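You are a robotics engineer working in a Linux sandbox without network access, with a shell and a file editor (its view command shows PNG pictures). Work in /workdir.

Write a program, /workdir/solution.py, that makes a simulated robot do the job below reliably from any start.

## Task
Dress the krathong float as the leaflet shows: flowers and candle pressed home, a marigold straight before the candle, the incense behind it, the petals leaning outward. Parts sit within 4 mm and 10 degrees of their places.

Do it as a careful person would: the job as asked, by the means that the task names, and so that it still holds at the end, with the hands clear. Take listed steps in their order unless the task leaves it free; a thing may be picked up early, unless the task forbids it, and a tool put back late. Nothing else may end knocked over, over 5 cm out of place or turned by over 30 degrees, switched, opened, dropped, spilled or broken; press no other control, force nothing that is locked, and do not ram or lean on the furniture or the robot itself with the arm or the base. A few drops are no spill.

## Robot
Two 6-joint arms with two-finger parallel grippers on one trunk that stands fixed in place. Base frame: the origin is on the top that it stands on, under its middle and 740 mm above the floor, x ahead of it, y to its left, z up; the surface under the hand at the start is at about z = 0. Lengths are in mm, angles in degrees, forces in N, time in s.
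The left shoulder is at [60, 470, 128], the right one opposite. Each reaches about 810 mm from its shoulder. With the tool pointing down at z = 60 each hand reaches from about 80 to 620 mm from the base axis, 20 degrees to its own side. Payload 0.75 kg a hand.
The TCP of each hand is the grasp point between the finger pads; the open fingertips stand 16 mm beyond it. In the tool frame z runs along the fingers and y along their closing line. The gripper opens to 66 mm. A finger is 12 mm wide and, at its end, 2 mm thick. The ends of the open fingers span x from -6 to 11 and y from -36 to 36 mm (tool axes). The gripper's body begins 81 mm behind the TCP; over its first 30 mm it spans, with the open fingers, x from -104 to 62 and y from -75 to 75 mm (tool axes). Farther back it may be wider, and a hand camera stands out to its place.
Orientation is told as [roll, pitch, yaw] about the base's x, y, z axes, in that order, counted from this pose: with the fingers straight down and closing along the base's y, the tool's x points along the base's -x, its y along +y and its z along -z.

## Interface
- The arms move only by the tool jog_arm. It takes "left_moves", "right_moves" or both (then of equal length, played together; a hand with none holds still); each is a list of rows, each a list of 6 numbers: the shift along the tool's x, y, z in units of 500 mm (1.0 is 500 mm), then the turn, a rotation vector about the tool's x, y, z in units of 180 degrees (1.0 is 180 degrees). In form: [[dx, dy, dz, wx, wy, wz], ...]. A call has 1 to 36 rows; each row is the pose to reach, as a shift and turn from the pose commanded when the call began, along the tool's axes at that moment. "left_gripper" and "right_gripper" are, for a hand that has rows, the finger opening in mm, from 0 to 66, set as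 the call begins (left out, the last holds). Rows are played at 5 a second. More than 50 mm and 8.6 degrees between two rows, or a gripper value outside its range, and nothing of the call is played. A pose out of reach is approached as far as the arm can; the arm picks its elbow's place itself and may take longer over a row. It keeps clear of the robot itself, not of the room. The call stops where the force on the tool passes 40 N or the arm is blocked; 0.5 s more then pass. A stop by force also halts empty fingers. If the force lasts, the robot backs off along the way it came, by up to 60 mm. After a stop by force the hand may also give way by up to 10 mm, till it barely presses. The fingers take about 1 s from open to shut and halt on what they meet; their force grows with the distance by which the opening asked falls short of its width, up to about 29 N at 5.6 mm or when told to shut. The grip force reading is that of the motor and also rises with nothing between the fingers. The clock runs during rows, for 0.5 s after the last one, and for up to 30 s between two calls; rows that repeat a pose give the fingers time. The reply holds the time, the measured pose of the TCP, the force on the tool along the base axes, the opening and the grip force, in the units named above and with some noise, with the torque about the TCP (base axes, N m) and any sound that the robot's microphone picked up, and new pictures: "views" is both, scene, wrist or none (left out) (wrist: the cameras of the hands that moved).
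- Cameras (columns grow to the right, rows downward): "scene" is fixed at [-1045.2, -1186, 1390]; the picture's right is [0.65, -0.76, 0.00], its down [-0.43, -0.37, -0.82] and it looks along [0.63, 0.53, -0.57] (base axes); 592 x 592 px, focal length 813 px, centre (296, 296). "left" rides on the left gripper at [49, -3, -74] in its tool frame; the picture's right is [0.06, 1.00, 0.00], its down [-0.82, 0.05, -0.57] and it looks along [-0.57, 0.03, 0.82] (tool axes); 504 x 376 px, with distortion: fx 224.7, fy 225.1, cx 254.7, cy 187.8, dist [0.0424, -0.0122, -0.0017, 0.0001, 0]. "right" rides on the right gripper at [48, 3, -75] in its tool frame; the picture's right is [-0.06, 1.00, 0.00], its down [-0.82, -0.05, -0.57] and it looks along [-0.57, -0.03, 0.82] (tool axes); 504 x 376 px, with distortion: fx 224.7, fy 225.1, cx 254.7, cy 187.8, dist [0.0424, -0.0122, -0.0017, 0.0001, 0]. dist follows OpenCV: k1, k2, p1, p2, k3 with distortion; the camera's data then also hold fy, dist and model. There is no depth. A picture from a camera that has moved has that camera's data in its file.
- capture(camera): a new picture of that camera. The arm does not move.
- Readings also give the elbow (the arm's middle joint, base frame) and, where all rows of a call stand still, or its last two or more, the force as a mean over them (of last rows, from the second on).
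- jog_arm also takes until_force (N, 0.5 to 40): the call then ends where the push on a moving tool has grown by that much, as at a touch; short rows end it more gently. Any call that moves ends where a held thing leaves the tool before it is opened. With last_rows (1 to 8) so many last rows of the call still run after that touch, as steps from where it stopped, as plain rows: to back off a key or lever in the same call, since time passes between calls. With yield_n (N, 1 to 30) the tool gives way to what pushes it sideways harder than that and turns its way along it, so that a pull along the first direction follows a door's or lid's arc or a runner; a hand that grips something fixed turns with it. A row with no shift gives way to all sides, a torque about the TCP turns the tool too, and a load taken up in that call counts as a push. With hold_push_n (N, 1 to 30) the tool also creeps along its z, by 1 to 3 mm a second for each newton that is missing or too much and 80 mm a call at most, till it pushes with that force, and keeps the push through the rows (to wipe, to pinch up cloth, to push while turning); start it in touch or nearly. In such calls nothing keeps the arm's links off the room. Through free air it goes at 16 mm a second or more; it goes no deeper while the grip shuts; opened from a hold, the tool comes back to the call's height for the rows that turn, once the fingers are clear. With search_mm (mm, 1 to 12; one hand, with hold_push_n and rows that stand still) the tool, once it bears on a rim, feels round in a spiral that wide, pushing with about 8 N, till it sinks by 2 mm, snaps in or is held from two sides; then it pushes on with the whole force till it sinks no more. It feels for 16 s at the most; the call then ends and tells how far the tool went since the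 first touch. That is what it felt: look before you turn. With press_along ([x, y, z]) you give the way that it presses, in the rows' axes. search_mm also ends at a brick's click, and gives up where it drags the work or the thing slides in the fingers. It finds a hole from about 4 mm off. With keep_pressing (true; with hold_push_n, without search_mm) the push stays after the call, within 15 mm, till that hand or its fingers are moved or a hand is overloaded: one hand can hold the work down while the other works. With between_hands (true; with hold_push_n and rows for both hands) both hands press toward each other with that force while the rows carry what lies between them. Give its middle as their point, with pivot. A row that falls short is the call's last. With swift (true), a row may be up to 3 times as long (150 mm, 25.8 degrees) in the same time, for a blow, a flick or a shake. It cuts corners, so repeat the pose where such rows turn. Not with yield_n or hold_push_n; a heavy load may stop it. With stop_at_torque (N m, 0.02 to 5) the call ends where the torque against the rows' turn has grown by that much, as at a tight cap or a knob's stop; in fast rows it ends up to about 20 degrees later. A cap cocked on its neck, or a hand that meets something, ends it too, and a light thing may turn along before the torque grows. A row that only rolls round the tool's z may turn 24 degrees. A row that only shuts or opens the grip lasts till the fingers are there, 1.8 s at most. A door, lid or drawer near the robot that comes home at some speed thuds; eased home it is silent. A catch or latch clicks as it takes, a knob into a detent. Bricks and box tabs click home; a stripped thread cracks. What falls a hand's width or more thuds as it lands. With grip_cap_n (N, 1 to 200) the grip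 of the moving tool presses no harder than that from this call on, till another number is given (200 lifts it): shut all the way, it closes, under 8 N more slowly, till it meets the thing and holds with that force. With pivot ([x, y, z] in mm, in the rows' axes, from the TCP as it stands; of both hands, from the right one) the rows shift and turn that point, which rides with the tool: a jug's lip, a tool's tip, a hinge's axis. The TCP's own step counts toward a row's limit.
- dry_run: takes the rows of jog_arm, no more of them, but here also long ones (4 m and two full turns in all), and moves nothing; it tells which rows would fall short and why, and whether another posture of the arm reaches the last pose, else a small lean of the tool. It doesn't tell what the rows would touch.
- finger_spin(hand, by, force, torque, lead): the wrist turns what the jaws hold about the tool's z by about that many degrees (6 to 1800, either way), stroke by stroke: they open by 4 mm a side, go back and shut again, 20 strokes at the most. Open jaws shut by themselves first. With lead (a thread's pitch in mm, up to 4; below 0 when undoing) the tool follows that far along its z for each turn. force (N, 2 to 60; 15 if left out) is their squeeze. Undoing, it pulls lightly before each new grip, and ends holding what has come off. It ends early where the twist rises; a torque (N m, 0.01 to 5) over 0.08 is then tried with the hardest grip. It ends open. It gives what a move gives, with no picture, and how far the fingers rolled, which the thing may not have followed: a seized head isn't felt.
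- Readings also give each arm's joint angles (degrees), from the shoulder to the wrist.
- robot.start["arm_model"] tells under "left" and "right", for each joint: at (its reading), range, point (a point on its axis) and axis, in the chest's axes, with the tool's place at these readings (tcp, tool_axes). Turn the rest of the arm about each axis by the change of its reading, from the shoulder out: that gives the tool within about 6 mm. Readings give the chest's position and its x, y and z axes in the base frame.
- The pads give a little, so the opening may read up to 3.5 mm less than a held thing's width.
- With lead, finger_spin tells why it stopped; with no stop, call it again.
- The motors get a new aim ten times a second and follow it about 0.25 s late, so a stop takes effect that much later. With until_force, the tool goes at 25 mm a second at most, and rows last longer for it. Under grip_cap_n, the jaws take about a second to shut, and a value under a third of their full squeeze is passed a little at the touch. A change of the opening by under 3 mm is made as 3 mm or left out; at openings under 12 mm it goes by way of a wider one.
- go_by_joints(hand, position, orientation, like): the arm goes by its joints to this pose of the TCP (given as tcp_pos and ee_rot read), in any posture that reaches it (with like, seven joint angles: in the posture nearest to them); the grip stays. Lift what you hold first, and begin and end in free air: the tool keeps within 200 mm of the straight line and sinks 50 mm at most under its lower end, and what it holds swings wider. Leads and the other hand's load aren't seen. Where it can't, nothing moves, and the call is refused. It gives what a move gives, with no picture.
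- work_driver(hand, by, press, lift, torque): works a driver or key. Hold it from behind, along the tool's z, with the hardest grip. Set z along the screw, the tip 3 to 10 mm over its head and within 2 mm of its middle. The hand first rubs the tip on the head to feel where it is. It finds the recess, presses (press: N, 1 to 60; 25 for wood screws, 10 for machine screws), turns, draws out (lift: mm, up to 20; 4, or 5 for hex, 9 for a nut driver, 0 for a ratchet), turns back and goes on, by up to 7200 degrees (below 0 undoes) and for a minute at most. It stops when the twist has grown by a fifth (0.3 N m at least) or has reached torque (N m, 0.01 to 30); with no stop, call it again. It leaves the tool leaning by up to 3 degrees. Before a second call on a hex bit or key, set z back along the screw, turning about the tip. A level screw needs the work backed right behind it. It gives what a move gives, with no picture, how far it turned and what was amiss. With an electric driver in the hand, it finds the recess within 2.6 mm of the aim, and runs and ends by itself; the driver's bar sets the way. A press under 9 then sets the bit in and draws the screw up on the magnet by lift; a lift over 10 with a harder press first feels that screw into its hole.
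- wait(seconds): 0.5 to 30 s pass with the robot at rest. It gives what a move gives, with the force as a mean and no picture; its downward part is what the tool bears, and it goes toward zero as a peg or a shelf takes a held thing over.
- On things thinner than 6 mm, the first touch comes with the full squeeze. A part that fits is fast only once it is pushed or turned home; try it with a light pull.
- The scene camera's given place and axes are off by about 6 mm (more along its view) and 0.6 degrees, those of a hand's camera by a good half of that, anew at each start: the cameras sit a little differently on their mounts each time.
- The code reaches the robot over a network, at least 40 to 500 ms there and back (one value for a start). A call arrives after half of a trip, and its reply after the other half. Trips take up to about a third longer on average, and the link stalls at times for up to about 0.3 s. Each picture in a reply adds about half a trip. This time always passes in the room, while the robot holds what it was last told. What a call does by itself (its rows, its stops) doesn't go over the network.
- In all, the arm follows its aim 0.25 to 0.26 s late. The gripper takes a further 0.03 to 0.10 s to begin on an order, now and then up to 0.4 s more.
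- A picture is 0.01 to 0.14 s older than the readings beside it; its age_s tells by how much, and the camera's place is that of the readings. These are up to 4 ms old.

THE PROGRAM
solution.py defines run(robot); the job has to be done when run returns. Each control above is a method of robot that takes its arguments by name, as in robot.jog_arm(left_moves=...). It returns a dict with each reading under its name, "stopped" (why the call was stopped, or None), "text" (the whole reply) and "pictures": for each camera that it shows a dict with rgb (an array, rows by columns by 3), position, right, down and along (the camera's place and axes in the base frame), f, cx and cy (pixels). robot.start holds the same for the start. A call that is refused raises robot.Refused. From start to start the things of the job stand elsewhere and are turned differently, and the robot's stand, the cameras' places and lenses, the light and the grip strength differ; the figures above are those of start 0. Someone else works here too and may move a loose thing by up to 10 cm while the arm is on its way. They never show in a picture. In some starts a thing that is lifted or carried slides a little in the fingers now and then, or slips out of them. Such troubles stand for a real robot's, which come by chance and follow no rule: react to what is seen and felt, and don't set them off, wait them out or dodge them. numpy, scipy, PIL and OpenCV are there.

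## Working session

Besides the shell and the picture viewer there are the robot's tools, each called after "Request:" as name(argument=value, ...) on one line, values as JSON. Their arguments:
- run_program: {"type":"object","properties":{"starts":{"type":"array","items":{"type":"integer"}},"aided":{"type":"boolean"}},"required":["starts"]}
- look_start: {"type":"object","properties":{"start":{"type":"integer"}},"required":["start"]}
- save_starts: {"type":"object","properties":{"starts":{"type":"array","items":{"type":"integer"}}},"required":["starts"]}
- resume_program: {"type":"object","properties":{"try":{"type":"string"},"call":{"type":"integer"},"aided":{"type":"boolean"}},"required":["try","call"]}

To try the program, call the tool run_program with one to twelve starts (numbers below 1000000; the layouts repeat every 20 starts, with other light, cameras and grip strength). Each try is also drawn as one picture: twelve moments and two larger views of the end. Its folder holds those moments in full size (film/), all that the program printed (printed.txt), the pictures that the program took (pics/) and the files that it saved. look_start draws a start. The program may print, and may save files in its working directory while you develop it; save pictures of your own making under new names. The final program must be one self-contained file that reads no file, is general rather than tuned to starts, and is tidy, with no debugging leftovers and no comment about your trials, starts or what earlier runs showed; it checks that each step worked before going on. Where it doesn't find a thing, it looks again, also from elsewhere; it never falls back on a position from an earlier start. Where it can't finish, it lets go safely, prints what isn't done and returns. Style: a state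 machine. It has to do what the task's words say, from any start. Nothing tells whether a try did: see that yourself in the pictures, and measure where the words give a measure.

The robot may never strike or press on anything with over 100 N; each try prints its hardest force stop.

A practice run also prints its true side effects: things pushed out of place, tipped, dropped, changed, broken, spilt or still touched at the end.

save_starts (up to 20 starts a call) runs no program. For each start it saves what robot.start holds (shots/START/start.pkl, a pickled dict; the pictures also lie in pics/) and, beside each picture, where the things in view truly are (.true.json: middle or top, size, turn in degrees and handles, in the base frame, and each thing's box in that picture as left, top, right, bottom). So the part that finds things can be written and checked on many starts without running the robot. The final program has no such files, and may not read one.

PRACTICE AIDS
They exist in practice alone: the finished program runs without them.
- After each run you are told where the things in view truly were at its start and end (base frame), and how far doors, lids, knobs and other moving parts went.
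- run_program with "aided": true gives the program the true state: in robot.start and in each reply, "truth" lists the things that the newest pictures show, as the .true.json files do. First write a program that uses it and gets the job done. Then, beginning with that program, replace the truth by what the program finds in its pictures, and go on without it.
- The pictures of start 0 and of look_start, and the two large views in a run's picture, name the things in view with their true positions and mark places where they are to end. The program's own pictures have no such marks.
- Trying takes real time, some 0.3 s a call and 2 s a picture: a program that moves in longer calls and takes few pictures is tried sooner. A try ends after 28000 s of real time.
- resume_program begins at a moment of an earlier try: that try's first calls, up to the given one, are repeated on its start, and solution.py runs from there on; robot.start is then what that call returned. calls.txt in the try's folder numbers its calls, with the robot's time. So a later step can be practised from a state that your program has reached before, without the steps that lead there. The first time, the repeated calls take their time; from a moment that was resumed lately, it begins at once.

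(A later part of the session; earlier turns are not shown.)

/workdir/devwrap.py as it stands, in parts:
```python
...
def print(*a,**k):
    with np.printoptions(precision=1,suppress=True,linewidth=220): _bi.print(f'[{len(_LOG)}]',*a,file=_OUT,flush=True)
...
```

```bash
cd /workdir; cat src/g_plan.py
```

```text
# ---------------------------------------------------------------- keeping clear

HAND_BOXES = np.array([[[0, 0, -93.5], [31, 78, 18.5]],         # middle and half size of the fingers' rail,
                       [[48, 0, -97.5], [18, 18, 27.5]],        # the camera,
                       [[-59, 0, -127.5], [59, 45, 32.5]],      # the motor
                       [[0, 0, -185.0], [35, 40, 70.0]]])       # and the wrist
HAND_CORNERS = np.vstack([box(*half[:2], -half[2], half[2]) + middle for middle, half in HAND_BOXES])
POLE = np.vstack([ring(52 if height < 150 else 35, height, 20) for height in range(10, 420, 18)])
FOOT = np.vstack([ring(100 if height < 90 else 60, height, 60) for height in (40, 60, 80, 105, 130)])   # of an arm
WIDE = 28.0             # the least opening with which it goes round a part
BLOCKED = 10.0          # the cost of a way from which on it is not taken
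RACK_SHIFT = 30.0       # by how much a rack may be drawn out of its place
REACH_LIMITS = {"right": 545.0, "left": 430.0}      # of the slice's middle from the working shoulder


def outside(excess):
    """Distance from a box, given by how far a point exceeds its half sizes."""
    return np.linalg.norm(np.maximum(excess, 0), axis=-1) + np.minimum(excess.max(axis=-1), 0)


def hand_gaps(points, opening):
    """Distance of points, given in the tool's frame, from the hand."""
    x, y, z = points.T
    back = np.clip(16 - z, 0, 96)
    thick = 1 + 0.16 * back
    finger = np.c_[np.abs(x - 2) - 5.5 - 0.3 * back, np.abs(np.abs(y) - opening / 2 - thick) - thick,
                   np.abs(z + 32) - 48]
    return np.minimum(outside(finger), outside(np.abs(points - HAND_BOXES[:, :1]) - HAND_BOXES[:, 1:]).min(axis=0))


def forearm_gap(hand, pose):
    """The room between the robot's pole and an arm that reaches past it."""
    arm = (pose[:3, 3] - HAND * pose[:3, 2] - hand.shoulder)[:2]
    return length(hand.shoulder[:2] + arm * np.clip(-hand.shoulder[:2] @ arm / (arm @ arm), 0, 1)) - 68


class Obstacles:
    """Groups of points that a hand has to keep clear of; the room behind them counts less."""

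    def __init__(self, groups, backdrop):
        groups = groups + [backdrop]
        self.points, self.count = np.vstack(groups), len(groups)
        self.group = np.repeat(np.arange(len(groups)), [len(group) for group in groups])

    def gaps(self, pose, opening, part=None):
        """The gap to each group and to the table, of the hand and of a part that it holds."""
        local = apply(inverse(pose), self.points)
        near = np.linalg.norm(local - vec(-10, 0, -60), axis=1) < 230
        found = hand_gaps(local[near], opening)
        lowest = np.vstack([HAND_CORNERS, box(5.5, opening / 2 + 2, 16, 16) + vec(2, 0, 0)])
        if part:
            low, high = np.minimum(part.kind.body.min(axis=0), 0), part.kind.body.max(axis=0)
            around = apply(inverse(part.local), local[near])
            found = np.minimum(found, outside(np.abs(around - (low + high) / 2) - (high - low) / 2))
            lowest = np.vstack([lowest, part.local[:3, 3]])
        gaps = np.full(self.count, 99.0)
        np.minimum.at(gaps, self.group[near], found)
        gaps[-1] = 5 + gaps[-1] / 4
        return np.r_[gaps, apply(pose, lowest)[:, 2].min()]

    def hidden(self, eye, point):
        """From 0 to 1, how nearly something stands in the line of sight to a point on the slice."""
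        offsets = self.points[self.points[:, 2] > SLICE_TOP + 2] - point
        way = unit(eye - point)
        along = np.clip(offsets @ way, 0, length(eye - point))
        return float(ramp(np.linalg.norm(offsets - along[:, None] * way, axis=1).min(), 7, 3))

    def cost(self, hand, poses, opening):
        """How cramped and awkward a straight way through these poses is."""
        reads = [hand.reading_for(pose) for pose in poses]
        joints = np.array([hand.solve(read) for read in reads])
        margin = min((joints - JOINT_LOW).min(), (JOINT_HIGH - joints).min(), joints[:, 4].min() - 12)
        if margin < 2:
            return 99.0 - margin
        gaps = np.min([np.r_[self.gaps(pose, opening), forearm_gap(hand, pose)] for pose in poses], axis=0)
        foot = hand_gaps(apply(inverse(reads[0]), FOOT + hand.shoulder * vec(1, 1, 0)), opening).min()
        return float((np.maximum(1 - gaps / 10, 0) ** 2).sum() + 5 * np.maximum(-gaps, 0).sum()
                     + 2.0 * ramp(foot, 35, 17) ** 2 + BLOCKED * (foot < 17)
                     + 0.3 * ramp(margin, 20, 0) ** 2 + 0.4 * ramp(joints[:, 4].min(), 45, 10) ** 2
                     + 2.0 * ramp(joints[:, 2].min(), 55, 24) ** 2 + 0.1 * (np.abs(joints[:, 3]).max() / 90) ** 2)


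def within_reach(hand, pose):
    """The pose, leant outward and drawn toward the shoulder as far as wrist and elbow need."""
    inward = unit((hand.shoulder - pose[:3, 3]) * vec(1, 1, 0))
    for _ in range(100):
        joints = hand.solve(pose)
        if joints[4] > JOINT_HIGH[4] - 3:
            pose = nudge(pose, np.r_[0, 0, 0, 2 * np.cross(UP, inward)])
        elif joints[2] < JOINT_LOW[2] + 4:
            pose = shift(8 * inward) @ pose
        else:
            break
    return pose


def route(hand, goal, obstacles):
    """Read poses to a true one: up, across and down, by the lowest way that is clear."""
    start, goal, opening = hand.read, hand.reading_for(goal), max(hand.width, 20)
    best = (-np.inf, None)
    for rise in (0, 15, 30, 50, 75, 100, 140, 190):
        height = max(start[2, 3], goal[2, 3]) + rise
        first, last = (within_reach(hand, raised(pose, height - pose[2, 3])) for pose in (start, goal))
        back = unit(np.cross(UP, last[:3, 3] - first[:3, 3]))
        for detour in (0, 60, -60):
            middle = hand.straight(first, last, 30)
            middle = [within_reach(hand, shift(back * detour * np.sin(np.pi * (k + 1) / len(middle))) @ pose)
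                      for k, pose in enumerate(middle)]
            if min(hand.margin(pose) for pose in middle) < 0:
                continue
            gap = min(obstacles.gaps(hand.true(pose), opening, hand.part)[:-2].min() for pose in middle)
            merit = min(gap, 18) - rise / 100 - abs(detour) / 20
            if merit > best[0]:
                best = (merit, hand.straight(start, first, 25) + middle + hand.straight(last, goal, 25) + [goal])
            if gap >= 18:
                return best[1]
    if best[0] < 0:
        raise Trouble(f"there is no clear way for the {hand.side} hand")
    return best[1]


def viewpoint(hand, target, height, turn, lean, obstacles):
    """A clear pose from which the hand's camera sees a point between and below the fingers."""
    options = []
    for rise, share in ((0, 1), (0, 0.7), (0, 0.4), (0, 0), (35, 1), (35, 0), (70, 0)):
        yaw = heading(target - hand.shoulder) + turn * share
        for slant in range(lean, 50, 5):
            pose = hand_pose(vec(0, 0, height + rise), yaw, slant)
            eye = (pose @ hand.mount)[:3, 3]
            seen = eye + rot_z(yaw)[:3, 0] * (eye[2] - target[2]) * np.tan(np.radians(slant + 18))
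            pose = shift((target - seen) * vec(1, 1, 0)) @ pose
            if hand.solve(pose)[2] > JOINT_LOW[2] + 10:
                break
        pose = within_reach(hand, pose)
        gap = min(obstacles.gaps(pose, hand.width, hand.part)[:-2].min(), forearm_gap(hand, pose), hand.margin(pose) * 4)
        options.append((min(gap, 14), pose))
    return max(options, key=lambda option: option[0])[1]


class Bench:
    """What is known of the things on the table, and the plans that follow from it."""

    def __init__(self):
        self.slice, self.racks = Slice(), make_racks()
        self.parts = [part for rack in self.racks for part in rack.parts]
        for rack in self.racks:
            rack.neighbours = [other for other in self.racks if other is not rack]

    def obstacles(self, without=()):
        groups, backdrop = [POLE], [np.zeros((0, 3))]
        for thing in (self.slice, *self.racks):
            if thing.pose is not None:
                points = apply(thing.pose, thing.surface)
                foot = max(points[:, 0].max() + 12, 470)
                backdrop.append(np.array([[foot + 0.4 * z, thing.pose[1, 3] + y, z]
                                          for y in range(-160, 161, 20) for z in range(10, 280, 20)]))
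                groups += [points] * (thing not in without)
        groups += [apply(part.pose, part.kind.body[::1 + len(part.kind.body) // 100]) for part in self.parts
                   if part not in without and not isinstance(part.holder, Hand) and part.holder and part.holder.pose is not None]
        return Obstacles(groups, np.vstack(backdrop))

    def open_seats(self, hand, kind):
        """The empty seats for a kind of part, in the order in which they are best filled.

        Petal slots that the other hand can reach are left to the last, since it sets the petals that have fallen.
        """
        seats = [seat for seat in self.slice.seats if seat.kind == kind.name]
        shoulder = hand.shoulder * vec(1, -1 if kind.name == "petal" else 1, 1)
        far_first = sorted(seats, key=lambda seat: -length((self.slice.pose @ seat.pose)[:3, 3] - shoulder))
        if kind.name == "incense" and len(seats) == 3:
            far_first = seats if far_first.index(seats[0]) < far_first.index(seats[2]) else seats[::-1]
        return [seat for seat in far_first if not seat.part]

    def plan_place(self, hand, part, local, seats):
        """The cost, the seat and the part's pose in the slice that suit a part held like this."""
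        kind, obstacles, options = part.kind, self.obstacles([part]), []
        for rank, seat in enumerate(seats):
            for yaw in [0] if kind.name == "petal" else range(0, 360, 8):
                home = seat.home @ rot_z(yaw)
                pose = self.slice.pose @ home @ inverse(local)
                cost = obstacles.cost(hand, [pose, raised(pose, kind.depth + 30)], kind.opening)
                cost += 2 * obstacles.hidden((raised(pose, kind.depth + 3) @ hand.mount)[:3, 3],
                                             (self.slice.pose @ seat.pose)[:3, 3])
                options.append((cost + 1.5 * rank, seat, home))
            if min(option[0] for option in options) < 1.5 * (rank + 1):
                break
        return min(options, key=lambda option: option[0])

    def plan_pick(self, hand, parts):
        """The cost, the part and the tool's pose on it that are easiest both to take and to set."""
        options, placing, seats = [], {}, self.open_seats(hand, parts[0].kind)
        for part in parts:
            obstacles = self.obstacles([part])
            for toll, grip in part.kind.grips:
                pose, slant = part.pose @ grip, tuple(np.round(grip[2, :3], 2))
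                cost = obstacles.cost(hand, [pose, part.backed(pose, 25), part.hover(grip)],
                                      max(part.kind.opening, WIDE))
                if cost < BLOCKED and slant not in placing:
                    placing[slant] = self.plan_place(hand, part, inverse(grip), seats)[0]
                toll += 3 * part.doubts + sum(length(difference(grip, other)) < 20 for other in part.tried) / 2
                options.append((toll + cost + placing.get(slant, 0), part, grip))
        return min(options, key=lambda option: option[0])

    def plan_edge_grip(self, hand, petal):
        """The cost, a level frame on a petal that lies flat, and the tool's pose in it with the fingertips at its edges."""
        blade, obstacles = petal.pose @ BLADE, self.obstacles([petal, petal.rack])
        frame = shift(apply(blade, 10 * UP)[:2].tolist() + [petal.holder.top]) @ rot_z(heading(blade[:, 2]))
        grips = [hand_pose(np.zeros(3), yaw) @ shift(-2, 0, -13.7) for yaw in (0, 180)]
        return min(((obstacles.cost(hand, [raised(frame @ grip, 4), raised(frame @ grip, 70)], 66), frame, grip)
                    for grip in grips), key=lambda option: option[0])

    def plan_rest(self, hand):
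        """The tool's pose in which the held part lies lowest on a clear spot of the table."""
        part, obstacles, options = hand.part, self.obstacles(), []
        points = apply(part.local, np.vstack([part.kind.body, part.kind.stem]))
        for x in range(180, 441, 65):
            for y in np.sign(hand.shoulder[1]) * np.arange(0, 481, 80):
                for lean, roll in ((0, 0), (35, 0), (-35, 0), (0, 45), (0, -45)):
                    pose = hand_pose(vec(x, y, 0), heading(vec(x, y, 0) - hand.shoulder), lean) @ rot_x(roll)
                    pose = raised(pose, 2 - apply(pose, points)[:, 2].min())
                    cramped = ramp(obstacles.gaps(pose, 66, part)[:-1].min(), 60, 0)
                    options.append((obstacles.cost(hand, [pose, raised(pose, 40)], 66) + 3 * cramped
                                    + apply(pose, points)[:, 2].mean() / 20, pose))
        return min(options, key=lambda option: option[0])[1]

    def plan_push(self, hand, part):
        """The cost and the tool's pose on a part for pressing on its top with the fingertips."""
        obstacles, options = self.obstacles([part]), []
        for yaw in range(0, 360, 20):
            for lean in (0, 15, 30):
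                grip = hand_pose(part.kind.body[:, 2].max() * UP, yaw, lean) @ shift(-FINGERTIPS)
                pose = part.pose @ grip
                options.append((obstacles.cost(hand, [pose, raised(pose, 25)], 4) + lean / 50, grip))
        return min(options, key=lambda option: option[0])

    def rack_gap(self, places):
        """The room between the slice, at each of these places, and the nearest rack."""
        return np.min([outside(np.abs(apply(inverse(rack.pose), places)[..., :2]) - rack.half)
                       for rack in self.racks], axis=0) - SLICE_RADIUS

    def station(self, hand):
        """A place within easy reach of the hand to which the slice can be drawn in a straight line."""
        here = self.slice.pose[:3, 3]
        places = np.array([[x, y, 0.0] for x in range(150, 400, 5) for y in range(-100, 300, 5)])
        ways = self.rack_gap(here + (places - here) * np.linspace(0.15, 1, 12)[:, None, None])
        reach = np.linalg.norm((places - hand.shoulder)[:, :2], axis=1) - REACH_LIMITS[hand.side]
        cost = (np.maximum(reach + 30, 0) + 2 * np.maximum(reach - 40, 0)
                + 2 * np.maximum(245 - np.linalg.norm(places, axis=1), 0)
                + 0.7 * np.maximum(45 - ways[-1], 0) + 20 * np.maximum(min(22, self.rack_gap(here)) - ways.min(0), 0)
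                + 0.05 * np.linalg.norm(places - here, axis=1))
        return places[cost.argmin()]

    def clear_of_shoulder(self, hand, part):
        """A short way for a rack that takes this part of it away from the hand's shoulder."""
        def merit(way):
            gap = outside(np.abs(apply(inverse(part.rack.pose), self.slice.pose[:3, 3] - way)[:2]) - part.rack.half)
            return length((part.pose[:3, 3] + way - hand.shoulder)[:2]) + 2 * min(gap - SLICE_RADIUS - 20, 0)
        return max(ring(RACK_SHIFT, 0, 24), key=merit)

    def plan_drag(self, hand, thing, way):
        """The cost and the tool's pose on a thing for drawing it along a way with the fingertips."""
        obstacles, options = self.obstacles([thing]), []
        still = self.obstacles([thing] + [part for part in self.parts if part.holder is thing])
        for spot in thing.handles:
            trailing = 0.5 - 0.5 * unit(way) @ unit(thing.pose[:3, :3] @ spot * vec(1, 1, 0))
            for yaw in range(0, 360, 30):
                for lean in (0, 18, 36):
                    grip = hand_pose(spot, yaw, lean) @ shift(-2, 0, -16)
                    grip = raised(grip, 5.5 * np.sin(np.radians(lean)))
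                    pose = thing.pose @ grip
                    cost = obstacles.cost(hand, [pose, raised(pose, 40)], 12)
                    if cost < BLOCKED:
                        cost += still.cost(hand, [shift(way * t) @ pose for t in (0.5, 1.15)], 12)
                    options.append((cost + 2 * trailing + lean / 100, grip))
        return min(options, key=lambda option: option[0])
```

```bash
cd /workdir; sed -n 1,290p src/h_job.py
```

```text
# ---------------------------------------------------------------- the job

PARKED = {"left": hand_pose(vec(240, 420, 260), -15), "right": hand_pose(vec(240, -410, 260), 15)}
OVERVIEW = {"left": ((330, 330), (330, 60)), "right": ((330, -300), (330, -130), (300, 40))}
FINGERTIPS = vec(2, 0, 16)
OFFER = shift(300, -30, 225) @ rot_z(-105) @ rot_y(-70)     # where a petal passes from hand to hand, tip along x
AIM_OFF = (0, 0, 0.5, 0.9, 0, 1.2, 1.4, 0, 1.7, 2.0, 0.7, 2.4)      # by how much to aim beside a seat after misses
PATIENCE = 90           # steps that one part may take; a trouble counts as eight


class Job:
    """The state machine. Each state does one step, checks it and returns the next state."""

    def __init__(self, robot):
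        self.robot, self.bench = robot, Bench()
        self.slice = self.bench.slice
        self.hands = {side: Hand(robot, side) for side in ("left", "right")}
        self.hand = self.hands["right"]
        self.kind = self.seat = self.home = self.line = None
        self.misses = self.effort = self.drags = 0
        self.surveyed = []
        self.searched = False       # whether a fallen petal has been looked for since the last sign of one
        self.lost_at = None         # where that sign was
        self.wanted = None          # a part that takes extra steps to get at
        self.edge_grip = None       # the left hand's grip while it holds a petal by the edges

    def run(self):
        state = self.survey
        while state:
            self.effort += 1
            if self.effort > PATIENCE:
                state = self.give_up
            note('==', state.__name__)
            try:
                state = state()
            except (Trouble, self.robot.Refused) as trouble:
                note('TROUBLE', trouble)
                self.effort += 8
                state = None if state == self.give_up else self.recover
        self.report()

    def report(self):
        for kind in KINDS:
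            count = sum(seat.kind == kind and not seat.part for seat in self.slice.seats)
            if count:
                print(f"Not done: {count} x {kind} not set in the slice.")
            count = sum(seat.kind == kind and seat.doubtful for seat in self.slice.seats if seat.part)
            if count:
                print(f"Not sure: {count} x {kind} set, but not found to be home.")

    # Moves and looks that the states share.

    def use(self, side):
        """Make this the working hand, with the other one out of its way."""
        if self.hand.side != side:
            self.travel(PARKED[self.hand.side])
            self.hand = self.hands[side]
        return self.hand

    def travel(self, pose, **options):
        self.hand.follow(route(self.hand, pose, self.bench.obstacles()), **options)

    def look_at(self, target, height, turn=0, lean=5):
        self.travel(viewpoint(self.hand, target, height, turn, lean, self.bench.obstacles()))
        return self.hand.look()

    def overview(self):
        return [self.look_at(vec(x, y, 20), 250) for x, y in OVERVIEW[self.hand.side]]

    def find(self, thing, views=None):
        """Look for a thing where it was, then wherever an overview suggests."""
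        def places():
            if thing.pose is not None:
                yield thing.pose
            yield from thing.candidates(views or self.overview())
        for place in places():
            for height, turn, lean in ((215, 0, 10), (200, -40, 20), (200, 40, 20)):
                if thing.track(self.hand, self.look_at(apply(place, thing.top * UP), height, turn, lean)):
                    return
        raise Trouble(f"the {thing.name} is nowhere to be seen")

    def calibrate(self):
        """Learn the working hand's errors from views of the slice; return an overview."""
        hand = self.hand
        views = self.overview()
        hand.white = table_colour(views)
        for view in views:
            view.paint(hand.white)
        self.find(self.slice, views)
        sights = []
        for height, turn, lean in ((175, -55, 15), (175, 0, 28), (175, 55, 15), (165, 15, 0),
                                   (150, -30, 25), (150, 30, 25), (150, 0, 12)):
            if len(sights) < 4:
                view = self.look_at(apply(self.slice.pose, SLICE_TOP * UP), height, turn, lean)
                sights += [view] * self.slice.track(hand, view)
        if len(sights) < 2:
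            raise Trouble("the slice shows too poorly to go by")
        hand.find_fingers(views + sights)
        hand.calibrate(sights)
        note('offsets', hand.offsets, 'mount', difference(hand.mount, hand.stated_mount)[:3])
        self.find(self.slice)
        for view in views:
            view.pose = hand.model(view.read, hand.offsets) @ hand.mount
        return views

    def drag(self, thing, way):
        """Press the fingertips on a thing and draw it along; tell whether there was room to do that."""
        hand = self.hand
        cost, grip = self.bench.plan_drag(hand, thing, way)
        note('drag', thing.name, way, 'cost', cost)
        if cost >= BLOCKED:
            return False
        self.travel(raised(thing.pose @ grip, 45), grip=12)
        before = thing.pose
        if not thing.track(hand, hand.look()) or length(difference(thing.pose, before)) > 15:
            raise Trouble(f"the {thing.name} is not where it was")
        hand.go(raised(thing.pose @ grip, -3), 8)
        start = hand.read
        hand.bear([start] * 2, FINGERTIPS, -20 * UP)
        hand.bear(hand.straight(start, shift(way) @ start, 8), FINGERTIPS, 3 * unit(way) - 20 * UP)
        hand.relax()
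        thing.pose = shift(way) @ thing.pose
        hand.go(raised(hand.pose, 45))
        self.find(thing)
        return True

    def over_seat(self, height):
        """The hand's pose with the held part's point this high over the mouth of its seat."""
        return raised(self.slice.pose @ self.home @ inverse(self.hand.part.local), self.kind.depth + height)

    def mouth(self):
        return (self.slice.pose @ self.seat.pose)[:3, 3]

    def offset(self):
        """Where the held part's point is, counted from the mouth of its seat."""
        return self.hand.part.pose[:3, 3] - self.mouth()

    def backdrop(self, pose):
        """From 0 to 1, how plain the slice is behind the held part's point, seen with the hand in this pose."""
        hand = self.hand
        if not self.kind.pin:
            return 1.0
        eye, pin = (pose @ hand.mount)[:3, 3], apply(pose @ hand.part.local, np.outer((-3, 0, 3, 6), UP))
        behind = eye + (pin - eye) * (eye[2] - SLICE_TOP) / (eye[2] - pin[:, 2:])
        holes = apply(self.slice.pose, [seat.pose[:3, 3] for seat in self.slice.seats])
        return min(ramp(np.linalg.norm(holes[:, None] - behind, axis=2).min(), 3.5, 6.5),
                   1 - self.bench.obstacles().hidden(eye, behind[1]))

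    def sight(self):
        """Find the slice in a new view, and the held part too where its point shows well."""
        hand = self.hand
        view = hand.look()
        if not hand.holds():
            raise Trouble(f"the {self.kind.name} has slipped out")
        if not self.slice.track(hand, view):
            raise Trouble("the slice is not where it was")
        if self.backdrop(hand.pose) > 0.5 and self.offset()[2] > 1:
            hand.part.track_in_hand(view)
        note('off', self.offset(), 'turn', difference(hand.part.pose, self.slice.pose @ self.home)[3:])

    def sight_fallen(self, petal, turn, slack):
        view = self.look_at(apply(petal.pose @ BLADE, 25 * UP), 150, turn)
        petal.rack.track(self.hand, view)
        return petal.locate(view, vec(1, slack, slack, slack, 1.5, 1.5))

    def lose(self, part):
        """The part that the working hand had is gone."""
        note('LOST', part.pose[:3, 3])
        self.lost_at, self.searched = part.pose[:3, 3] * vec(1, 1, 0), False
        part.holder = self.hand.part = self.edge_grip = None

    # The states.

    def survey(self):
        """Let each hand learn its errors and find the slice and its racks."""
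        for side in ("left", "right"):
            if side not in self.surveyed:
                self.use(side)
                views = self.calibrate()
                for rack in self.bench.racks:
                    if rack.parts[0].kind.side == side:
                        self.find(rack, views)
                self.surveyed.append(side)
        self.effort = 0
        return self.choose

    def choose(self):
        """Take up the next kind of part in the leaflet's order."""
        wanted = {seat.kind for seat in self.slice.seats if not seat.part}
        self.kind = next((kind for kind in KINDS.values() if kind.name in wanted), None)
        if self.kind is None:
            return self.finish
        if self.hand.side != self.kind.side:
            self.use(self.kind.side)
            self.find(self.slice)
            self.drags = 0
        if self.kind.name == "petal" and not self.searched:
            return self.search
        if length((self.slice.pose[:3, 3] - self.hand.shoulder)[:2]) > REACH_LIMITS[self.hand.side]:
            if length(self.bench.station(self.hand) - self.slice.pose[:3, 3]) > 25 + 15 * self.drags:
                return self.draw_slice
        return self.pick

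    def draw_slice(self):
        """Bring the slice within easy reach of the working hand."""
        if not self.drag(self.slice, self.bench.station(self.hand) - self.slice.pose[:3, 3]):
            return self.pick
        self.drags += 1
        return self.choose

    def draw_rack(self):
        """Draw a rack a little away from the shoulder, next to which the hand cannot work."""
        rack = self.wanted.rack
        self.find(rack)
        rack.shifted = True
        self.drag(rack, self.bench.clear_of_shoulder(self.hand, self.wanted))
        return self.pick

    def pick(self):
        """Take the easiest part of the kind out of its rack."""
        hand, kind = self.hand, self.kind
        parts = [part for part in self.bench.parts if part.kind is kind and part.holder in self.bench.racks
                 and part.doubts < 2]
        if not parts:
            if kind.name == "petal":
                return self.search
            raise Trouble(f"there is no {kind.name} in the rack")
        cost, part, grip = self.bench.plan_pick(hand, parts)
        note(kind.name, 'pick cost', round(cost, 2), part.pose[:3, 3], hand.solve(part.pose @ grip), grip[2, 3])
        cramped = length((part.pose[:3, 3] - hand.shoulder)[:2]) < 200 and not part.rack.shifted
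        if cramped and (cost >= BLOCKED or len(part.tried) > 1):
            self.wanted = part
            return self.draw_rack
        if cost >= BLOCKED:
            raise Trouble(f"no {kind.name} can be reached")
        self.travel(part.hover(grip), grip=max(kind.opening, WIDE))
        before, view = part.pose, hand.look()
        if not part.holder.track(hand, view):
            note('rack not tracked')
            self.find(part.holder)
            return self.pick
        note('moved', difference(part.pose, before), 'shown', part.shown(view))
        if length(difference(part.pose, before)) > 12:
            return self.pick
        if part.shown(view) < 0.1:
            note('MISSING')
            part.doubts += 1
            return self.pick
        goal = part.pose @ grip
        part.tried.append(grip)
        if length((part.backed(goal, 55) - hand.pose)[:2, 3]) > 4:
            hand.go(part.backed(goal, (hand.pose - goal)[2, 3] - 12), 10)
        hand.go(part.backed(goal, 10), 10)
        hand.creep(np.zeros(3), goal[:3, 3])
        if length(hand.pose[:3, 3] - goal[:3, 3]) > 5:
            raise Trouble(f"the fingers do not get round the {kind.name}")
        hand.grip(kind.shut, grip_cap_n=kind.squeeze)
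        note('width', hand.width, difference(hand.pose, goal))
        if not kind.widths[0] < hand.width < kind.widths[1]:
            part.doubts += 1
            raise Trouble(f"the {kind.name} is not in the fingers")
        hand.part, hand.snapped, self.misses = part.taken_by(hand, grip[:3, 3]), False, 0
        return self.draw_out

    def draw_out(self):
        """Lift the part. A stiff pin that leans outward would wedge and take its light rack along."""
        hand, part, start = self.hand, self.hand.part, self.hand.pose
        if self.kind.name in ("candle", "incense"):
            mouth = apply(part.pose, self.kind.depth * UP)
            axis = unit(UP + 0.04 * unit(part.rack.pose[:3, 3] - mouth * vec(1, 1, 0)))
            leaning = nudge(start, np.r_[0, 0, 0, np.degrees(np.cross(part.pose[:3, 2], axis))], mouth)
            hand.follow([hand.reading_for(raised(leaning, height)) for height in (1, 4, 9, 14)])
            if part.rack.rise(hand.look(), mouth) > 6:
                hand.go(start, 5)
                hand.part, part.holder, part.local = None, part.rack, part.place
                raise Trouble(f"the {self.kind.name} sticks in its rack")
        hand.go(raised(hand.pose, self.kind.depth + 15 - (hand.pose - start)[2, 3]), 7)
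        return self.carry

    def search(self):
        """See whether a petal lies flat, on its rack or on the table."""
        hand, petals = self.hand, [part for part in self.bench.parts if part.kind is self.kind]
        rack, loose = petals[0].rack, [part for part in petals if part.holder is not self.slice]
        views = self.overview()
        if self.lost_at is not None:
            views += [self.look_at(self.lost_at, 250, turn, 0) for turn in (-70, 70)]
        for turn, lean in ((-60, 5), (0, -10), (60, 5)):
            views.append(self.look_at(apply(rack.pose, RACK_TOP * UP), 220, turn, lean))
            rack.track(hand, views[-1])
        for level in (Level(RACK_TOP), Level(0.0)):
```

```bash
cd /workdir; sed -n 291,560p src/h_job.py; cat devwrap.py
```

```text
            for place in level.candidates(views):
                if rack.covers(place[:3, 3]) != (level.top > RACK_TOP):
                    continue
                petal = min(loose, key=lambda part: part.claim(views[-3:], place[:3, 3]))
                note('FOUND', place[:2, 3], heading(place[:, 0]), level.top, petals.index(petal))
                before = petal.holder, petal.local
                petal.holder, petal.local, petal.votes = level, level.petal_at(place), 0
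                if all(self.sight_fallen(petal, turn, slack) for turn, slack in ((-50, 8), (50, 3))):
                    self.wanted = petal
                    return self.take_up
                petal.holder, petal.local = before
        self.searched = True
        if not any(part.holder is rack and part.doubts < 2 for part in loose):
            raise Trouble("a petal is nowhere to be seen")
        return self.choose

    def take_up(self):
        """A petal that lies flat can only be lifted by its edges."""
        hand, petal = self.hand, self.wanted
        cost, frame, grip = self.bench.plan_edge_grip(hand, petal)
        note('edge grip', cost, hand.solve(frame @ grip))
        if cost >= BLOCKED:
            raise Trouble("the fallen petal cannot be reached")
        self.travel(raised(frame @ grip, 70), grip=66)
        view = hand.look()
        petal.rack.track(hand, view)
        if not petal.locate(view, vec(1, 4, 4, 4, 1.5, 1.5)):
            raise Trouble("the fallen petal is not where it was")
        frame = self.bench.plan_edge_grip(hand, petal)[1]
        hand.go(raised(frame @ grip, 10), 10)
        hand.creep(np.zeros(3), (frame @ grip)[:3, 3])
        hand.lean_on(np.clip((hand.pose - frame @ grip)[2, 3], 0, 3) + 1.5)
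        note('down', difference(hand.pose, frame @ grip), hand.force)
        hand.part, self.edge_grip = petal, grip
        petal.holder, petal.local = hand, inverse(hand.pose) @ petal.pose
        hand.grip(42.5, grip_cap_n=8)
        note('edge width', hand.width, difference(hand.pose, frame @ grip))
        obstacles = self.bench.obstacles([petal.rack])
        hand.go(max((shift(frame[:3, 0] * along + 45 * UP) @ hand.pose for along in (0, -22, 22)),
                    key=lambda pose: obstacles.gaps(pose, hand.width, petal).min()), 6)
        return self.offer

    def offer(self):
        """See that the petal is in the left hand, and hold it out, upright, to the right one."""
        giver = self.use("left")
        if not giver.part.locate(giver.look(), vec(2, 3, 3, 4, 2, 8), giver.width):
            self.lose(giver.part)
            return self.choose
        self.travel(OFFER @ self.edge_grip)
        self.hand = self.hands["right"]
        return self.take_over

    def take_over(self):
        """Take the offered petal by its faces; then the left hand lets go and makes room."""
        hand, giver, kind = self.hand, self.hands["left"], self.kind
        petal = copy.copy(giver.part)
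        petal.holder, petal.local = Level(0.0), petal.pose
        middle = apply(petal.pose @ BLADE, 25 * UP)
        self.travel(viewpoint(hand, middle, middle[2] + 70, -10, 45, self.bench.obstacles()), grip=50)
        if not petal.locate(hand.look(), vec(12, 12, 12, 5, 5, 5), giver.width):
            raise Trouble("the offered petal does not show")
        for slack in (3.0, 1.5):
            grip = min((grip for _, grip in kind.grips[:2]), key=lambda grip: abs(hand.solve(petal.pose @ grip)[5]))
            hand.go(petal.backed(petal.pose @ grip, 25 + 10 * slack), 15)
            petal.locate(hand.look(), np.full(6, slack), giver.width)
        grip = min((grip for _, grip in kind.grips[:2]), key=lambda grip: abs(hand.solve(petal.pose @ grip)[5]))
        for _ in range(2):
            hand.go(petal.pose @ grip, 8)
        hand.grip(kind.shut, grip_cap_n=kind.squeeze)
        note('taken over', hand.width, difference(hand.pose, petal.pose @ grip))
        if not kind.widths[0] < hand.width < kind.widths[1]:
            raise Trouble("the offered petal is not in the fingers")
        petal.taken_by(hand, grip[:3, 3])
        hand.part, giver.part, self.edge_grip = giver.part, None, None
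        hand.part.holder, hand.part.local, hand.part.gripped = hand, petal.local, petal.local
        hand.part.spread = hand.part.spread + vec(0.2, 2.5, 2.5, 0, 0.2, 0.4)
        hand.snapped, self.misses = False, 0
        giver.grip(66)
        giver.go(giver.pose @ shift(0, 0, -60), 10)
        giver.follow(route(giver, PARKED["left"], self.bench.obstacles()))
        self.find(self.slice)
        return self.carry

    def carry(self):
        """Bring the part over its seat."""
        hand, part = self.hand, self.hand.part
        cost, self.seat, self.home = self.bench.plan_place(hand, part, part.local,
                                                           self.bench.open_seats(hand, self.kind))
        note('place cost', round(cost, 2), 'seat', self.slice.seats.index(self.seat), hand.solve(self.over_seat(0)))
        if cost >= BLOCKED:
            raise Trouble(f"no seat for the {self.kind.name} can be reached")
        self.travel(max((self.over_seat(height) for height in (32, 38, 26, 45)), key=self.backdrop))
        before = self.slice.pose
        self.sight()
        return self.carry if length(difference(self.slice.pose, before)) > 12 else self.align

    def align(self):
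        """Come down on the seat in steps, looking each time."""
        hand, part = self.hand, self.hand.part
        for _ in range(3):
            aim = self.over_seat(16)
            hand.go(aim, 6)
            self.sight()
            if length(difference(self.over_seat(16), aim)) < 4:
                break
        hand.creep(part.local[:3, 3], self.mouth() + 9 * UP)
        if self.offset()[2] > 6.5:
            hand.creep(part.local[:3, 3], self.mouth() + 4.5 * UP)
        self.sight()
        return self.enter

    def enter(self):
        """Put the point into the mouth, so lightly that a miss does no harm; after misses, aim around it."""
        hand, point = self.hand, self.hand.part.local[:3, 3]
        aim = self.mouth() + apply(rot_z(137 * self.misses), vec(AIM_OFF[self.misses % len(AIM_OFF)], 0, 0))
        hand.creep(point, aim - 3.5 * UP)
        for count in range(4):
            note('probe', self.offset(), hand.force)
            if self.offset()[2] < -3.5 or count and hand.force[2] > 4:
                break
            hand.lean_on(2.5)
        note('entered', self.offset(), hand.force)
        return self.sink if self.offset()[2] < -2.8 else self.back_off

    def back_off(self):
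        """Lift a part that does not go in. A point that stands on the slice tells how far it reaches."""
        hand, part = self.hand, self.hand.part
        note('BLOCKED')
        height = self.offset()[2]
        part.bumped((np.clip(height, -1.5, 0.5) - height) * (height > -5))
        hand.relax()
        hand.go(raised(hand.pose, 26 - min(height, 0)), 6, touching=True)
        self.misses += 1
        if self.misses == 7 and self.kind.name == "petal":
            return self.lay_down
        if self.misses % 3 == 0:
            return self.carry
        if self.kind.pin:
            self.sight()
        return self.align

    def sink(self):
        """Lower the part to the bottom of its seat; the hand has to follow its aim."""
        hand, kind = self.hand, self.kind
        self.line = hand.read
        for depth in (11, kind.depth + 1) if kind.snaps else (8, 12, kind.depth + 1):
            hand.go(raised(hand.pose, -max(depth + self.offset()[2], 1)), 4, touching=True)
            note('sunk', self.offset()[2], hand.force, hand.width)
            pushed_back = depth < kind.depth and hand.force[2] > 7
            if (pushed_back or self.offset()[2] > -depth / 2) and not hand.snapped:
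                return self.back_off
        return self.press

    def press(self):
        """Push the part home; one that snaps in is pushed harder until it is heard to."""
        hand, kind, bias = self.hand, self.kind, np.zeros(6)
        for force in range(7, 36 if kind.snaps else 12, 4):
            if hand.snapped or not kind.snaps and self.offset()[2] < 1.5 - kind.depth and hand.force[2] > 5:
                break
            upright = raised(self.line, hand.read[2, 3] - self.line[2, 3])
            bias[3:] += 0.6 * (hand.solve(upright) - hand.solve(hand.read))[3:] * (force > 7)
            hand.bear([upright] * 2, hand.part.local[:3, 3], -force * UP, bias)
            note('press', force, difference(hand.read, self.line), hand.force, hand.snapped, self.offset()[2])
        if not kind.snaps and self.offset()[2] > 4.5 - kind.depth and self.misses < 6:
            return self.back_off
        return self.release

    def release(self):
        hand, part = self.hand, self.hand.part
        hand.relax()
        hand.grip(self.kind.opening)
        hand.part, part.holder, part.local, self.seat.part = None, self.slice, self.home, part
        self.misses = 0
        return self.inspect

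    def inspect(self):
        """Back away and see that the part stands in its seat, if need be from higher up as well."""
        hand, seat, part = self.hand, self.seat, self.seat.part
        for _ in range(2):
            hand.go(within_reach(hand, part.backed(hand.pose, 45)), 10)
            view = hand.look()
            tracked = self.slice.track(hand, view)
            if tracked and part.shown(view) < 0.2 and self.slice.gapes(view, seat):
                seat.part = None
                self.lose(part)
                return self.choose
            seat.doubtful = not (tracked and part.stands(view))
            note('after', not seat.doubtful, part.shown(view))
            if not seat.doubtful:
                break
        if self.kind.snaps and not hand.snapped:
            if self.misses < 3:
                return self.push_down
            seat.doubtful = True
        self.effort = 0
        return self.choose

    def push_down(self):
        """Press a part that has not snapped in home from above, with the shut fingertips."""
        hand, part = self.hand, self.seat.part
        cost, grip = self.bench.plan_push(hand, part)
        note('PUSH', cost)
        self.travel(raised(part.pose @ grip, 25), grip=4)
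        self.slice.track(hand, hand.look())
        hand.go(raised(part.pose @ grip, 10), 6)
        hand.creep(FINGERTIPS, apply(part.pose @ grip, FINGERTIPS) - UP)
        line, bias = hand.read, np.zeros(6)
        for force in range(7, 36, 4):
            if hand.snapped:
                break
            upright = raised(line, hand.read[2, 3] - line[2, 3])
            bias[3:] += 0.6 * (hand.solve(upright) - hand.solve(hand.read))[3:] * (force > 7)
            hand.bear([upright] * 2, FINGERTIPS, -force * UP, bias)
            note('push', force, difference(hand.read, line), hand.force, hand.snapped)
        hand.relax()
        hand.go(raised(hand.pose, 10), 10)
        hand.grip(WIDE)
        self.misses += 1
        return self.inspect

    def recover(self):
        """After a trouble: stop pushing, come up and get one's bearings again."""
        hand = self.hand
        hand.relax()
        if hand.holds() and hand.snapped:
            return self.release
        if hand.part and not hand.holds():
            self.lose(hand.part)
        if not hand.part and self.kind and hand.width < self.kind.opening - 3:
            hand.grip(self.kind.opening)
        if self.edge_grip is not None and not hand.part:
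            hand.go(hand.pose @ shift(0, 0, -50), 10, touching=True)
        elif hand.pose[2, 3] < 200:
            hand.go(within_reach(hand, raised(hand.pose, 45)), 10, touching=True)
        if len(self.surveyed) < 2:
            return self.survey
        if self.edge_grip is not None:
            return self.offer
        self.find(self.slice)
        return self.carry if hand.part else self.choose

    def lay_down(self):
        """Lay the held part on a clear spot of the table; a petal can be taken up afresh from there."""
        hand = self.hand
        rest = self.bench.plan_rest(hand)
        self.travel(raised(rest, 40))
        hand.go(rest, 6)
        hand.grip(min(hand.width + 25, 66))
        self.lose(hand.part)
        hand.go(within_reach(hand, raised(rest, 60)), 10)
        return self.choose

    def give_up(self):
        for hand in self.hands.values():
            if hand.holds():
                self.use(hand.side)
                self.lay_down()
        return self.finish()

    def finish(self):
        self.travel(PARKED[self.hand.side])


def run(robot):
    Job(robot).run()
# ---- development recorder
import pickle as _pk, traceback as _tb, sys as _sys, builtins as _bi, time as _time
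_OUT=open('notes.txt','w'); _LOG=[]
def print(*a,**k):
    with np.printoptions(precision=1,suppress=True,linewidth=220): _bi.print(f'[{len(_LOG)}]',*a,file=_OUT,flush=True)
def note(*a):
    if globals().get("QUIET"): return
    if len(a)==1 and isinstance(a[0],View):
        h=_sys._getframe(1).f_locals['self']; e=_LOG[-1]; e['view']=a[0].pose.copy(); e['white']=h.white; e['mount']=h.mount.copy(); e['doubt']=a[0].doubt; e['width']=h.width
        if h.part: e['part']=(h.part.kind.name,h.part.local.copy()); e['gripped']=copy.copy(h.part.gripped)
        j=_JOB[0]
        e['things']=[None if t.pose is None else t.pose.copy() for t in (j.slice,*j.bench.racks)]; e['filled']=[x.part is not None for x in j.slice.seats]
        e['racked']=[isinstance(p.holder,Rack) for p in j.bench.parts[:20]]; e['seat']=j.seat and j.slice.seats.index(j.seat)
        return
    print(*[round(x,2) if isinstance(x,float) else '' if isinstance(x,View) else x for x in a])
_JOB=[None]; _init=Job.__init__
def _keep(self,robot): _JOB[0]=self; _init(self,robot)
Job.__init__=_keep
class _Rec:
    def __init__(s,r):
        s.r=r; s.Refused=r.Refused; s.start=dict(r.start)
        if 'arm_model' not in s.start: s.start['arm_model']=_pk.load(open('/workdir/shots/10/start.pkl','rb'))['arm_model']
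    def __getattr__(s,n):
        def f(**kw):
            r=getattr(s.r,n)(**kw); fr=_sys._getframe(1); names=[]
            while fr and len(names)<12: names.append(fr.f_code.co_name); fr=fr.f_back
            names=[x for x in names if x not in('send','follow','play','look','run','<module>','_run_code','_run_module_code','run_path','_run_module_as_main')]
            d=dict(r); d.update(call=n,kw=kw,tag='<'.join(names[:3]),cpu=_time.process_time()); _LOG.append(d); return r
        return f
_run=run
def run(robot):
    rec=_Rec(robot)
    try: _run(rec)
    except Exception: print(_tb.format_exc())
    finally:
        _pk.dump(_LOG,open('log.pkl','wb')); _pk.dump(rec.start,open('start.pkl','wb'))
        _OUT.flush(); _bi.print(''.join(open('notes.txt').readlines()[-2:])[-160:])
_give=Job.give_up
def give_up(self):
    note('GIVEUP',self.kind and self.kind.name)
    if self.hand.part or len(self.surveyed)<2 or globals().get('STRICT'): return _give(self)
    self.slice.seats.remove(self.bench.open_seats(self.hand,self.kind)[0]); self.effort=0; self.seat=None
    return self.choose
Job.give_up=give_up
```

```bash
cd /workdir/runs/037_start43; awk -F'[][]' '$2>=385 && $2<=446' notes.txt | cut -c1-190 | grep -v "creep\|probe\|== " | head -90
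```

```text
[390] agree 60 61 0 288 292
[390] petal rack [250.6 278.6] 17.5 trim [ 2.4  0.2 -0.1] n 288 doubt [1.04, 1.28, 0.82, 0.35, 0.32, 0.18]
[392] agree 67 67 0 229 251
[392] petal rack [251.4 279.8] 17.2 trim [ 2.  -0.2  0.4] n 229 doubt [0.94, 1.35, 0.61, 0.39, 0.29, 0.18]
[394] agree 61 61 0 164 168
[394] petal rack [251.3 281.3] 17.4 trim [ 1.9 -0.4  0.2] n 164 doubt [0.96, 1.49, 0.77, 0.4, 0.32, 0.21]
[394] drag slice [31.8 58.5  0. ] cost 0.45
[396] agree 65 66 66 104 0 3 0
[396] slice [202.1  21.3] 133.7 trim [-0.1 -0.  -0.1] n 232 doubt [0.59, 0.5, 0.63, 0.49, 0.39, 0.29]
[403] agree 9 6 65 21 0 5 1
[403] agree 43 77 78 52 0 6 0
[403] slice [217.6  87.4] 124.0 trim [ 0.1 -0.3 -0.1] n 165 doubt [1.96, 1.68, 1.05, 0.54, 0.53, 0.84]
[403] petal pick cost 0.02 [321.9 350.5   8. ] [ -33.4  -11.2  136.    14.2   47.4 -149.7] 61.18
[406] agree 55 55 0 124 143
[406] petal rack [250.4 280.6] 17.5 trim [ 2.  -0.1 -0.4] n 124 doubt [0.76, 0.65, 0.45, 0.37, 0.39, 0.24]
[406] moved [-1.  -0.6  0.   0.  -0.   0.1] shown 1.0
[409] width 4.6 [ 0.6  0.1 -0.5  1.5  0.8 -0.9]
[410] place cost 0.0 seat 18 [-51.2   4.8 110.7 -11.   60.4 -12.7]
[412] agree 34 32 34 29 0 1 0
[412] slice [217.3  88.4] 123.2 trim [ 0.6 -0.1  0. ] n 88 doubt [1.03, 0.99, 1.45, 0.58, 0.52, 0.65]
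[412] in hand [-0.  -0.3  0.5  0.1 -0.   0. ] slide 0.04 27 30 [-0.  0. -0.]
[412] off [-0.7  2.1 26.8] turn [0.8 0.6 0.7]
[414] agree 34 32 32 29 0 1 0
[414] slice [217.1  88.3] 122.5 trim [ 0.5 -0.1  0. ] n 94 doubt [0.76, 0.63, 0.61, 0.23, 0.22, 0.63]
[414] in hand [ 0.  -0.6  0.3  0.2 -0.  -0. ] slide 0.05 30 30 [ 0.  -0.1  0.1]
[414] off [-1.5  1.2 16. ] turn [0.4 0.5 0.7]
[417] agree 78 28 28 23 0 1 0
[417] slice [217.4  88.3] 121.6 trim [ 0.5 -0.1  0. ] n 118 doubt [0.68, 0.65, 0.72, 0.26, 0.25, 0.64]
[417] in hand [ 0.  -0.4  0.4  0.1 -0.1 -0. ] slide 0.04 31 31 [-0. -0.  0.]
[417] off [-1.6  1.6  4.4] turn [1.3 0.9 1.5]
[419] entered [ 0.4 -0.7 -0.8] [-1.8  3.   5.9]
[419] BLOCKED
[423] agree 84 32 32 25 0 1 0
[423] slice [217.4  88. ] 120.7 trim [ 0.6 -0.1  0. ] n 134 doubt [0.73, 0.69, 0.69, 0.27, 0.24, 0.64]
[423] in hand [-0.1 -0.   0.1  0.2 -0.1  0. ] slide 0.04 30 31 [-0.  0. -0.]
[423] off [-1.2  1.6 15.4] turn [0.4 0.1 0.7]
[426] agree 90 28 28 24 0 0 0
[426] slice [217.2  88.1] 120.4 trim [ 0.5 -0.1  0. ] n 138 doubt [0.66, 0.64, 0.7, 0.25, 0.25, 0.63]
[426] in hand [-0.  -0.1 -0.1  0.3 -0.1 -0. ] slide 0.06 31 31 [ 0.  -0.1  0.1]
[426] off [-1.1  1.   4.1] turn [1.3 0.8 1. ]
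[428] entered [ 0.5 -1.4 -1.3] [-1.1  4.   7.1]
[428] BLOCKED
[432] agree 83 32 32 32 0 0 0
[432] slice [217.1  87.8] 119.7 trim [ 0.6 -0.1  0. ] n 137 doubt [0.67, 0.64, 0.68, 0.26, 0.24, 0.58]
[432] in hand [-0.1 -0.2 -0.2  0.3 -0.   0.1] slide 0.06 29 30 [ 0.  -0.   0.1]
[432] off [-0.7  0.8 15.9] turn [0.2 0.  0.8]
[434] agree 113 28 29 28 0 1 0
[434] slice [217.  88.] 118.1 trim [ 0.6 -0.   0.1] n 165 doubt [0.66, 0.64, 0.64, 0.24, 0.23, 0.6]
[434] in hand [-0.  -0.   0.   0.1 -0.1  0. ] slide 0.05 31 31 [-0. -0.  0.]
[434] off [-2.1  2.6  6.5] turn [1.  0.4 2.3]
[437] entered [ 2.2 -2.6 -3.3] [-1.1  2.7  5.1]
[438] sunk -7.24 [0.6 0.1 5.5] 4.6
[439] sunk -10.94 [0.3 0.  7.7] 4.6
[439] BLOCKED
[441] place cost 0.0 seat 19 [-61.8  -6.1 124.   -3.   51.4 -66. ]
[443] agree 266 47 47 61 0 2 0
[443] slice [217.1  89.7] 115.6 trim [ 0.6 -0.3  0.2] n 365 doubt [0.85, 0.48, 1.03, 0.33, 0.48, 0.32]
[443] in hand [ 0.1  0.1  0.4  0.3  0.1 -0. ] slide 0.03 31 31 [-0.   0.1 -0.1]
[443] off [-4.  -0.7 30.2] turn [0.2 0.2 1.9]
[445] agree 276 44 45 42 0 0 0
[445] slice [216.8  89.4] 115.4 trim [ 0.7 -0.4  0.2] n 354 doubt [0.53, 0.3, 0.61, 0.2, 0.27, 0.31]
[445] in hand [ 0.  -0.1  0.1  0.6  0.  -0. ] slide 0.04 24 24 [-0.  0. -0.]
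[445] off [-0.9 -0.3 15.6] turn [0.1 0.5 0.3]
```

```bash
cd /workdir/tmp; cat sm.py; cat ov.py; cat dv.py | head -60; python -c "import pyflakes; print('pyflakes')"; python -c "import pycodestyle"
```

```text
import sys,glob,re
for run in sys.argv[1:]:
  for d in sorted(glob.glob(f'/workdir/runs/{run}*')):
    out=[]; cur=dict(k='',t='')
    out.append(cur); last=''
    for l in open(d+'/notes.txt'):
        n=l.split(']')[0][1:]; m=re.match(r'\[(\d+)\] (\w+) pick cost',l)
        if m:
            k=m[2][0].upper()
            if cur.get('done',1): cur=dict(k=k,t='',done=0,b=0); out.append(cur)
            else: cur['t']+='r'
        if 'BLOCKED' in l: cur['t']+='b'
        if 'not tracked' in l: cur['t']+=f'(nt@{n})'
        if '] press' in l and 'True' in l and int(l.split()[2])>27: cur['t']+=l.split()[2]
        if '== release' in l: cur['done']=1
        if '] after False' in l: cur['t']+=f'(af@{n})'
        if 'PUSH' in l: cur['t']+='p'
        if 'TROUBLE' in l: cur['t']+=f' !{n}:'+l.split('TROUBLE')[1].strip().replace('the ','')[:46]
        for w in ('LOST','MISSING','GIVEUP','Traceback','FOUND','Not done','Not sure','drag petal','drag flower','drag stick'):
            if w in l: cur['t']+=f' {w}@{n}'
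    print(d.split('/')[-1],n,' '.join(c['k']+c['t'] for c in out)[:700])
# ov.py RUN cols scale crop|- idx...   (call numbers as in notes) overlays slice seats + held part
from dv import *
L=load(sys.argv[1]); cols=int(sys.argv[2]); sc=float(sys.argv[3]); crop=None if sys.argv[4]=='-' else [int(x) for x in sys.argv[4].split(',')]; ims=[]
for a in sys.argv[5:]:
    plain=a.endswith('p'); n=max(k+1 for k in range(int(a.rstrip('p'))) if 'view' in L[k]); r=L[n-1]; v=getview(r); P=[]
    if not plain:
        S=r['things'][0]
        if S is not None:
            P+=[(v.project(apply(S@s.pose,np.zeros((1,3)))),(0,0,255)) for s in Slice().seats]+[(v.project(apply(S,ring(86.5,36,90))),(0,0,255))]
        for R,F in zip(make_racks(),r['things'][1:]):
            if F is not None and apply(inverse(v.pose@shift(0,0,10)),apply(F,box(*R.half,0,26)))[:,2].min()>0: P.append((v.project(R.outline(v,F)[0]),(255,0,255)))
        if 'part' in r:
            F=v.pose@inverse(r['mount'])@r['part'][1]; P+=[(v.project(silhouette(v,apply(F,KINDS[r['part'][0]].body),6)[0]),(255,255,0)),(v.project(F[:3,3]),(255,0,0))]
    im=show(v,P,sc,crop=crop); cv2.putText(im,str(n),(4,16),0,.55,(0,255,0),1); ims.append(im)
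montage(ims,cols)
import sys,pickle,glob,numpy as np
sys.path.insert(0,'/workdir')
from kr import *
np.set_printoptions(precision=1,suppress=True,linewidth=220)
def load(run):
    d=sorted(glob.glob(f'/workdir/runs/{run}*'))[-1]; return pickle.load(open(d+'/log.pkl','rb'))
def getview(r):
    p=list(r['pictures'].values())[0]; v=View(p,r['view'].copy(),r['white']); return v
def topdown(v,F,hx,hy,sc=2.5):
    a,b=np.meshgrid(np.arange(-hx,hx,1/sc),np.arange(hy,-hy,-1/sc)); X=apply(F,np.stack([a,b,0*a],-1))
    return np.clip(cv2.remap(v.raw,v.project(X).astype(np.float32),None,cv2.INTER_CUBIC),0,255).astype(np.uint8)[...,::-1].copy()
def show(v,pts=(),sc=2,col=(0,255,255),crop=None,gamma=1):
    im=cv2.resize((255*np.clip(v.raw/255,0,1)**gamma).astype(np.uint8)[...,::-1].copy(),None,fx=sc,fy=sc,interpolation=cv2.INTER_CUBIC)
    for P,c in pts:
        for p in np.reshape(P,(-1,2)):
            if np.abs(p).max()<5000: cv2.circle(im,tuple(np.round(((p+.5)*sc-.5)*16).astype(int).tolist()),12,c,-1,cv2.LINE_AA,4)
    im=im[::-1,::-1]
    if crop: im=im[int(crop[1]*sc):int(crop[3]*sc),int(crop[0]*sc):int(crop[2]*sc)]
    return im.copy()
def montage(ims,cols,name='/workdir/tmp/a.jpg'):
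    h=max(i.shape[0] for i in ims); w=max(i.shape[1] for i in ims)
    M=np.zeros((h*((len(ims)+cols-1)//cols),w*cols,3),np.uint8)
    for k,i in enumerate(ims): M[k//cols*h:k//cols*h+i.shape[0],k%cols*w:k%cols*w+i.shape[1]]=i
    cv2.imwrite(name,M); print(M.shape)Traceback (most recent call last):
  File "<string>", line 1, in <module>
    import pyflakes; print('pyflakes')
    ^^^^^^^^^^^^^^^
ModuleNotFoundError: No module named 'pyflakes'
Traceback (most recent call last):
  File "<string>", line 1, in <module>
    import pycodestyle
ModuleNotFoundError: No module named 'pycodestyle'
```

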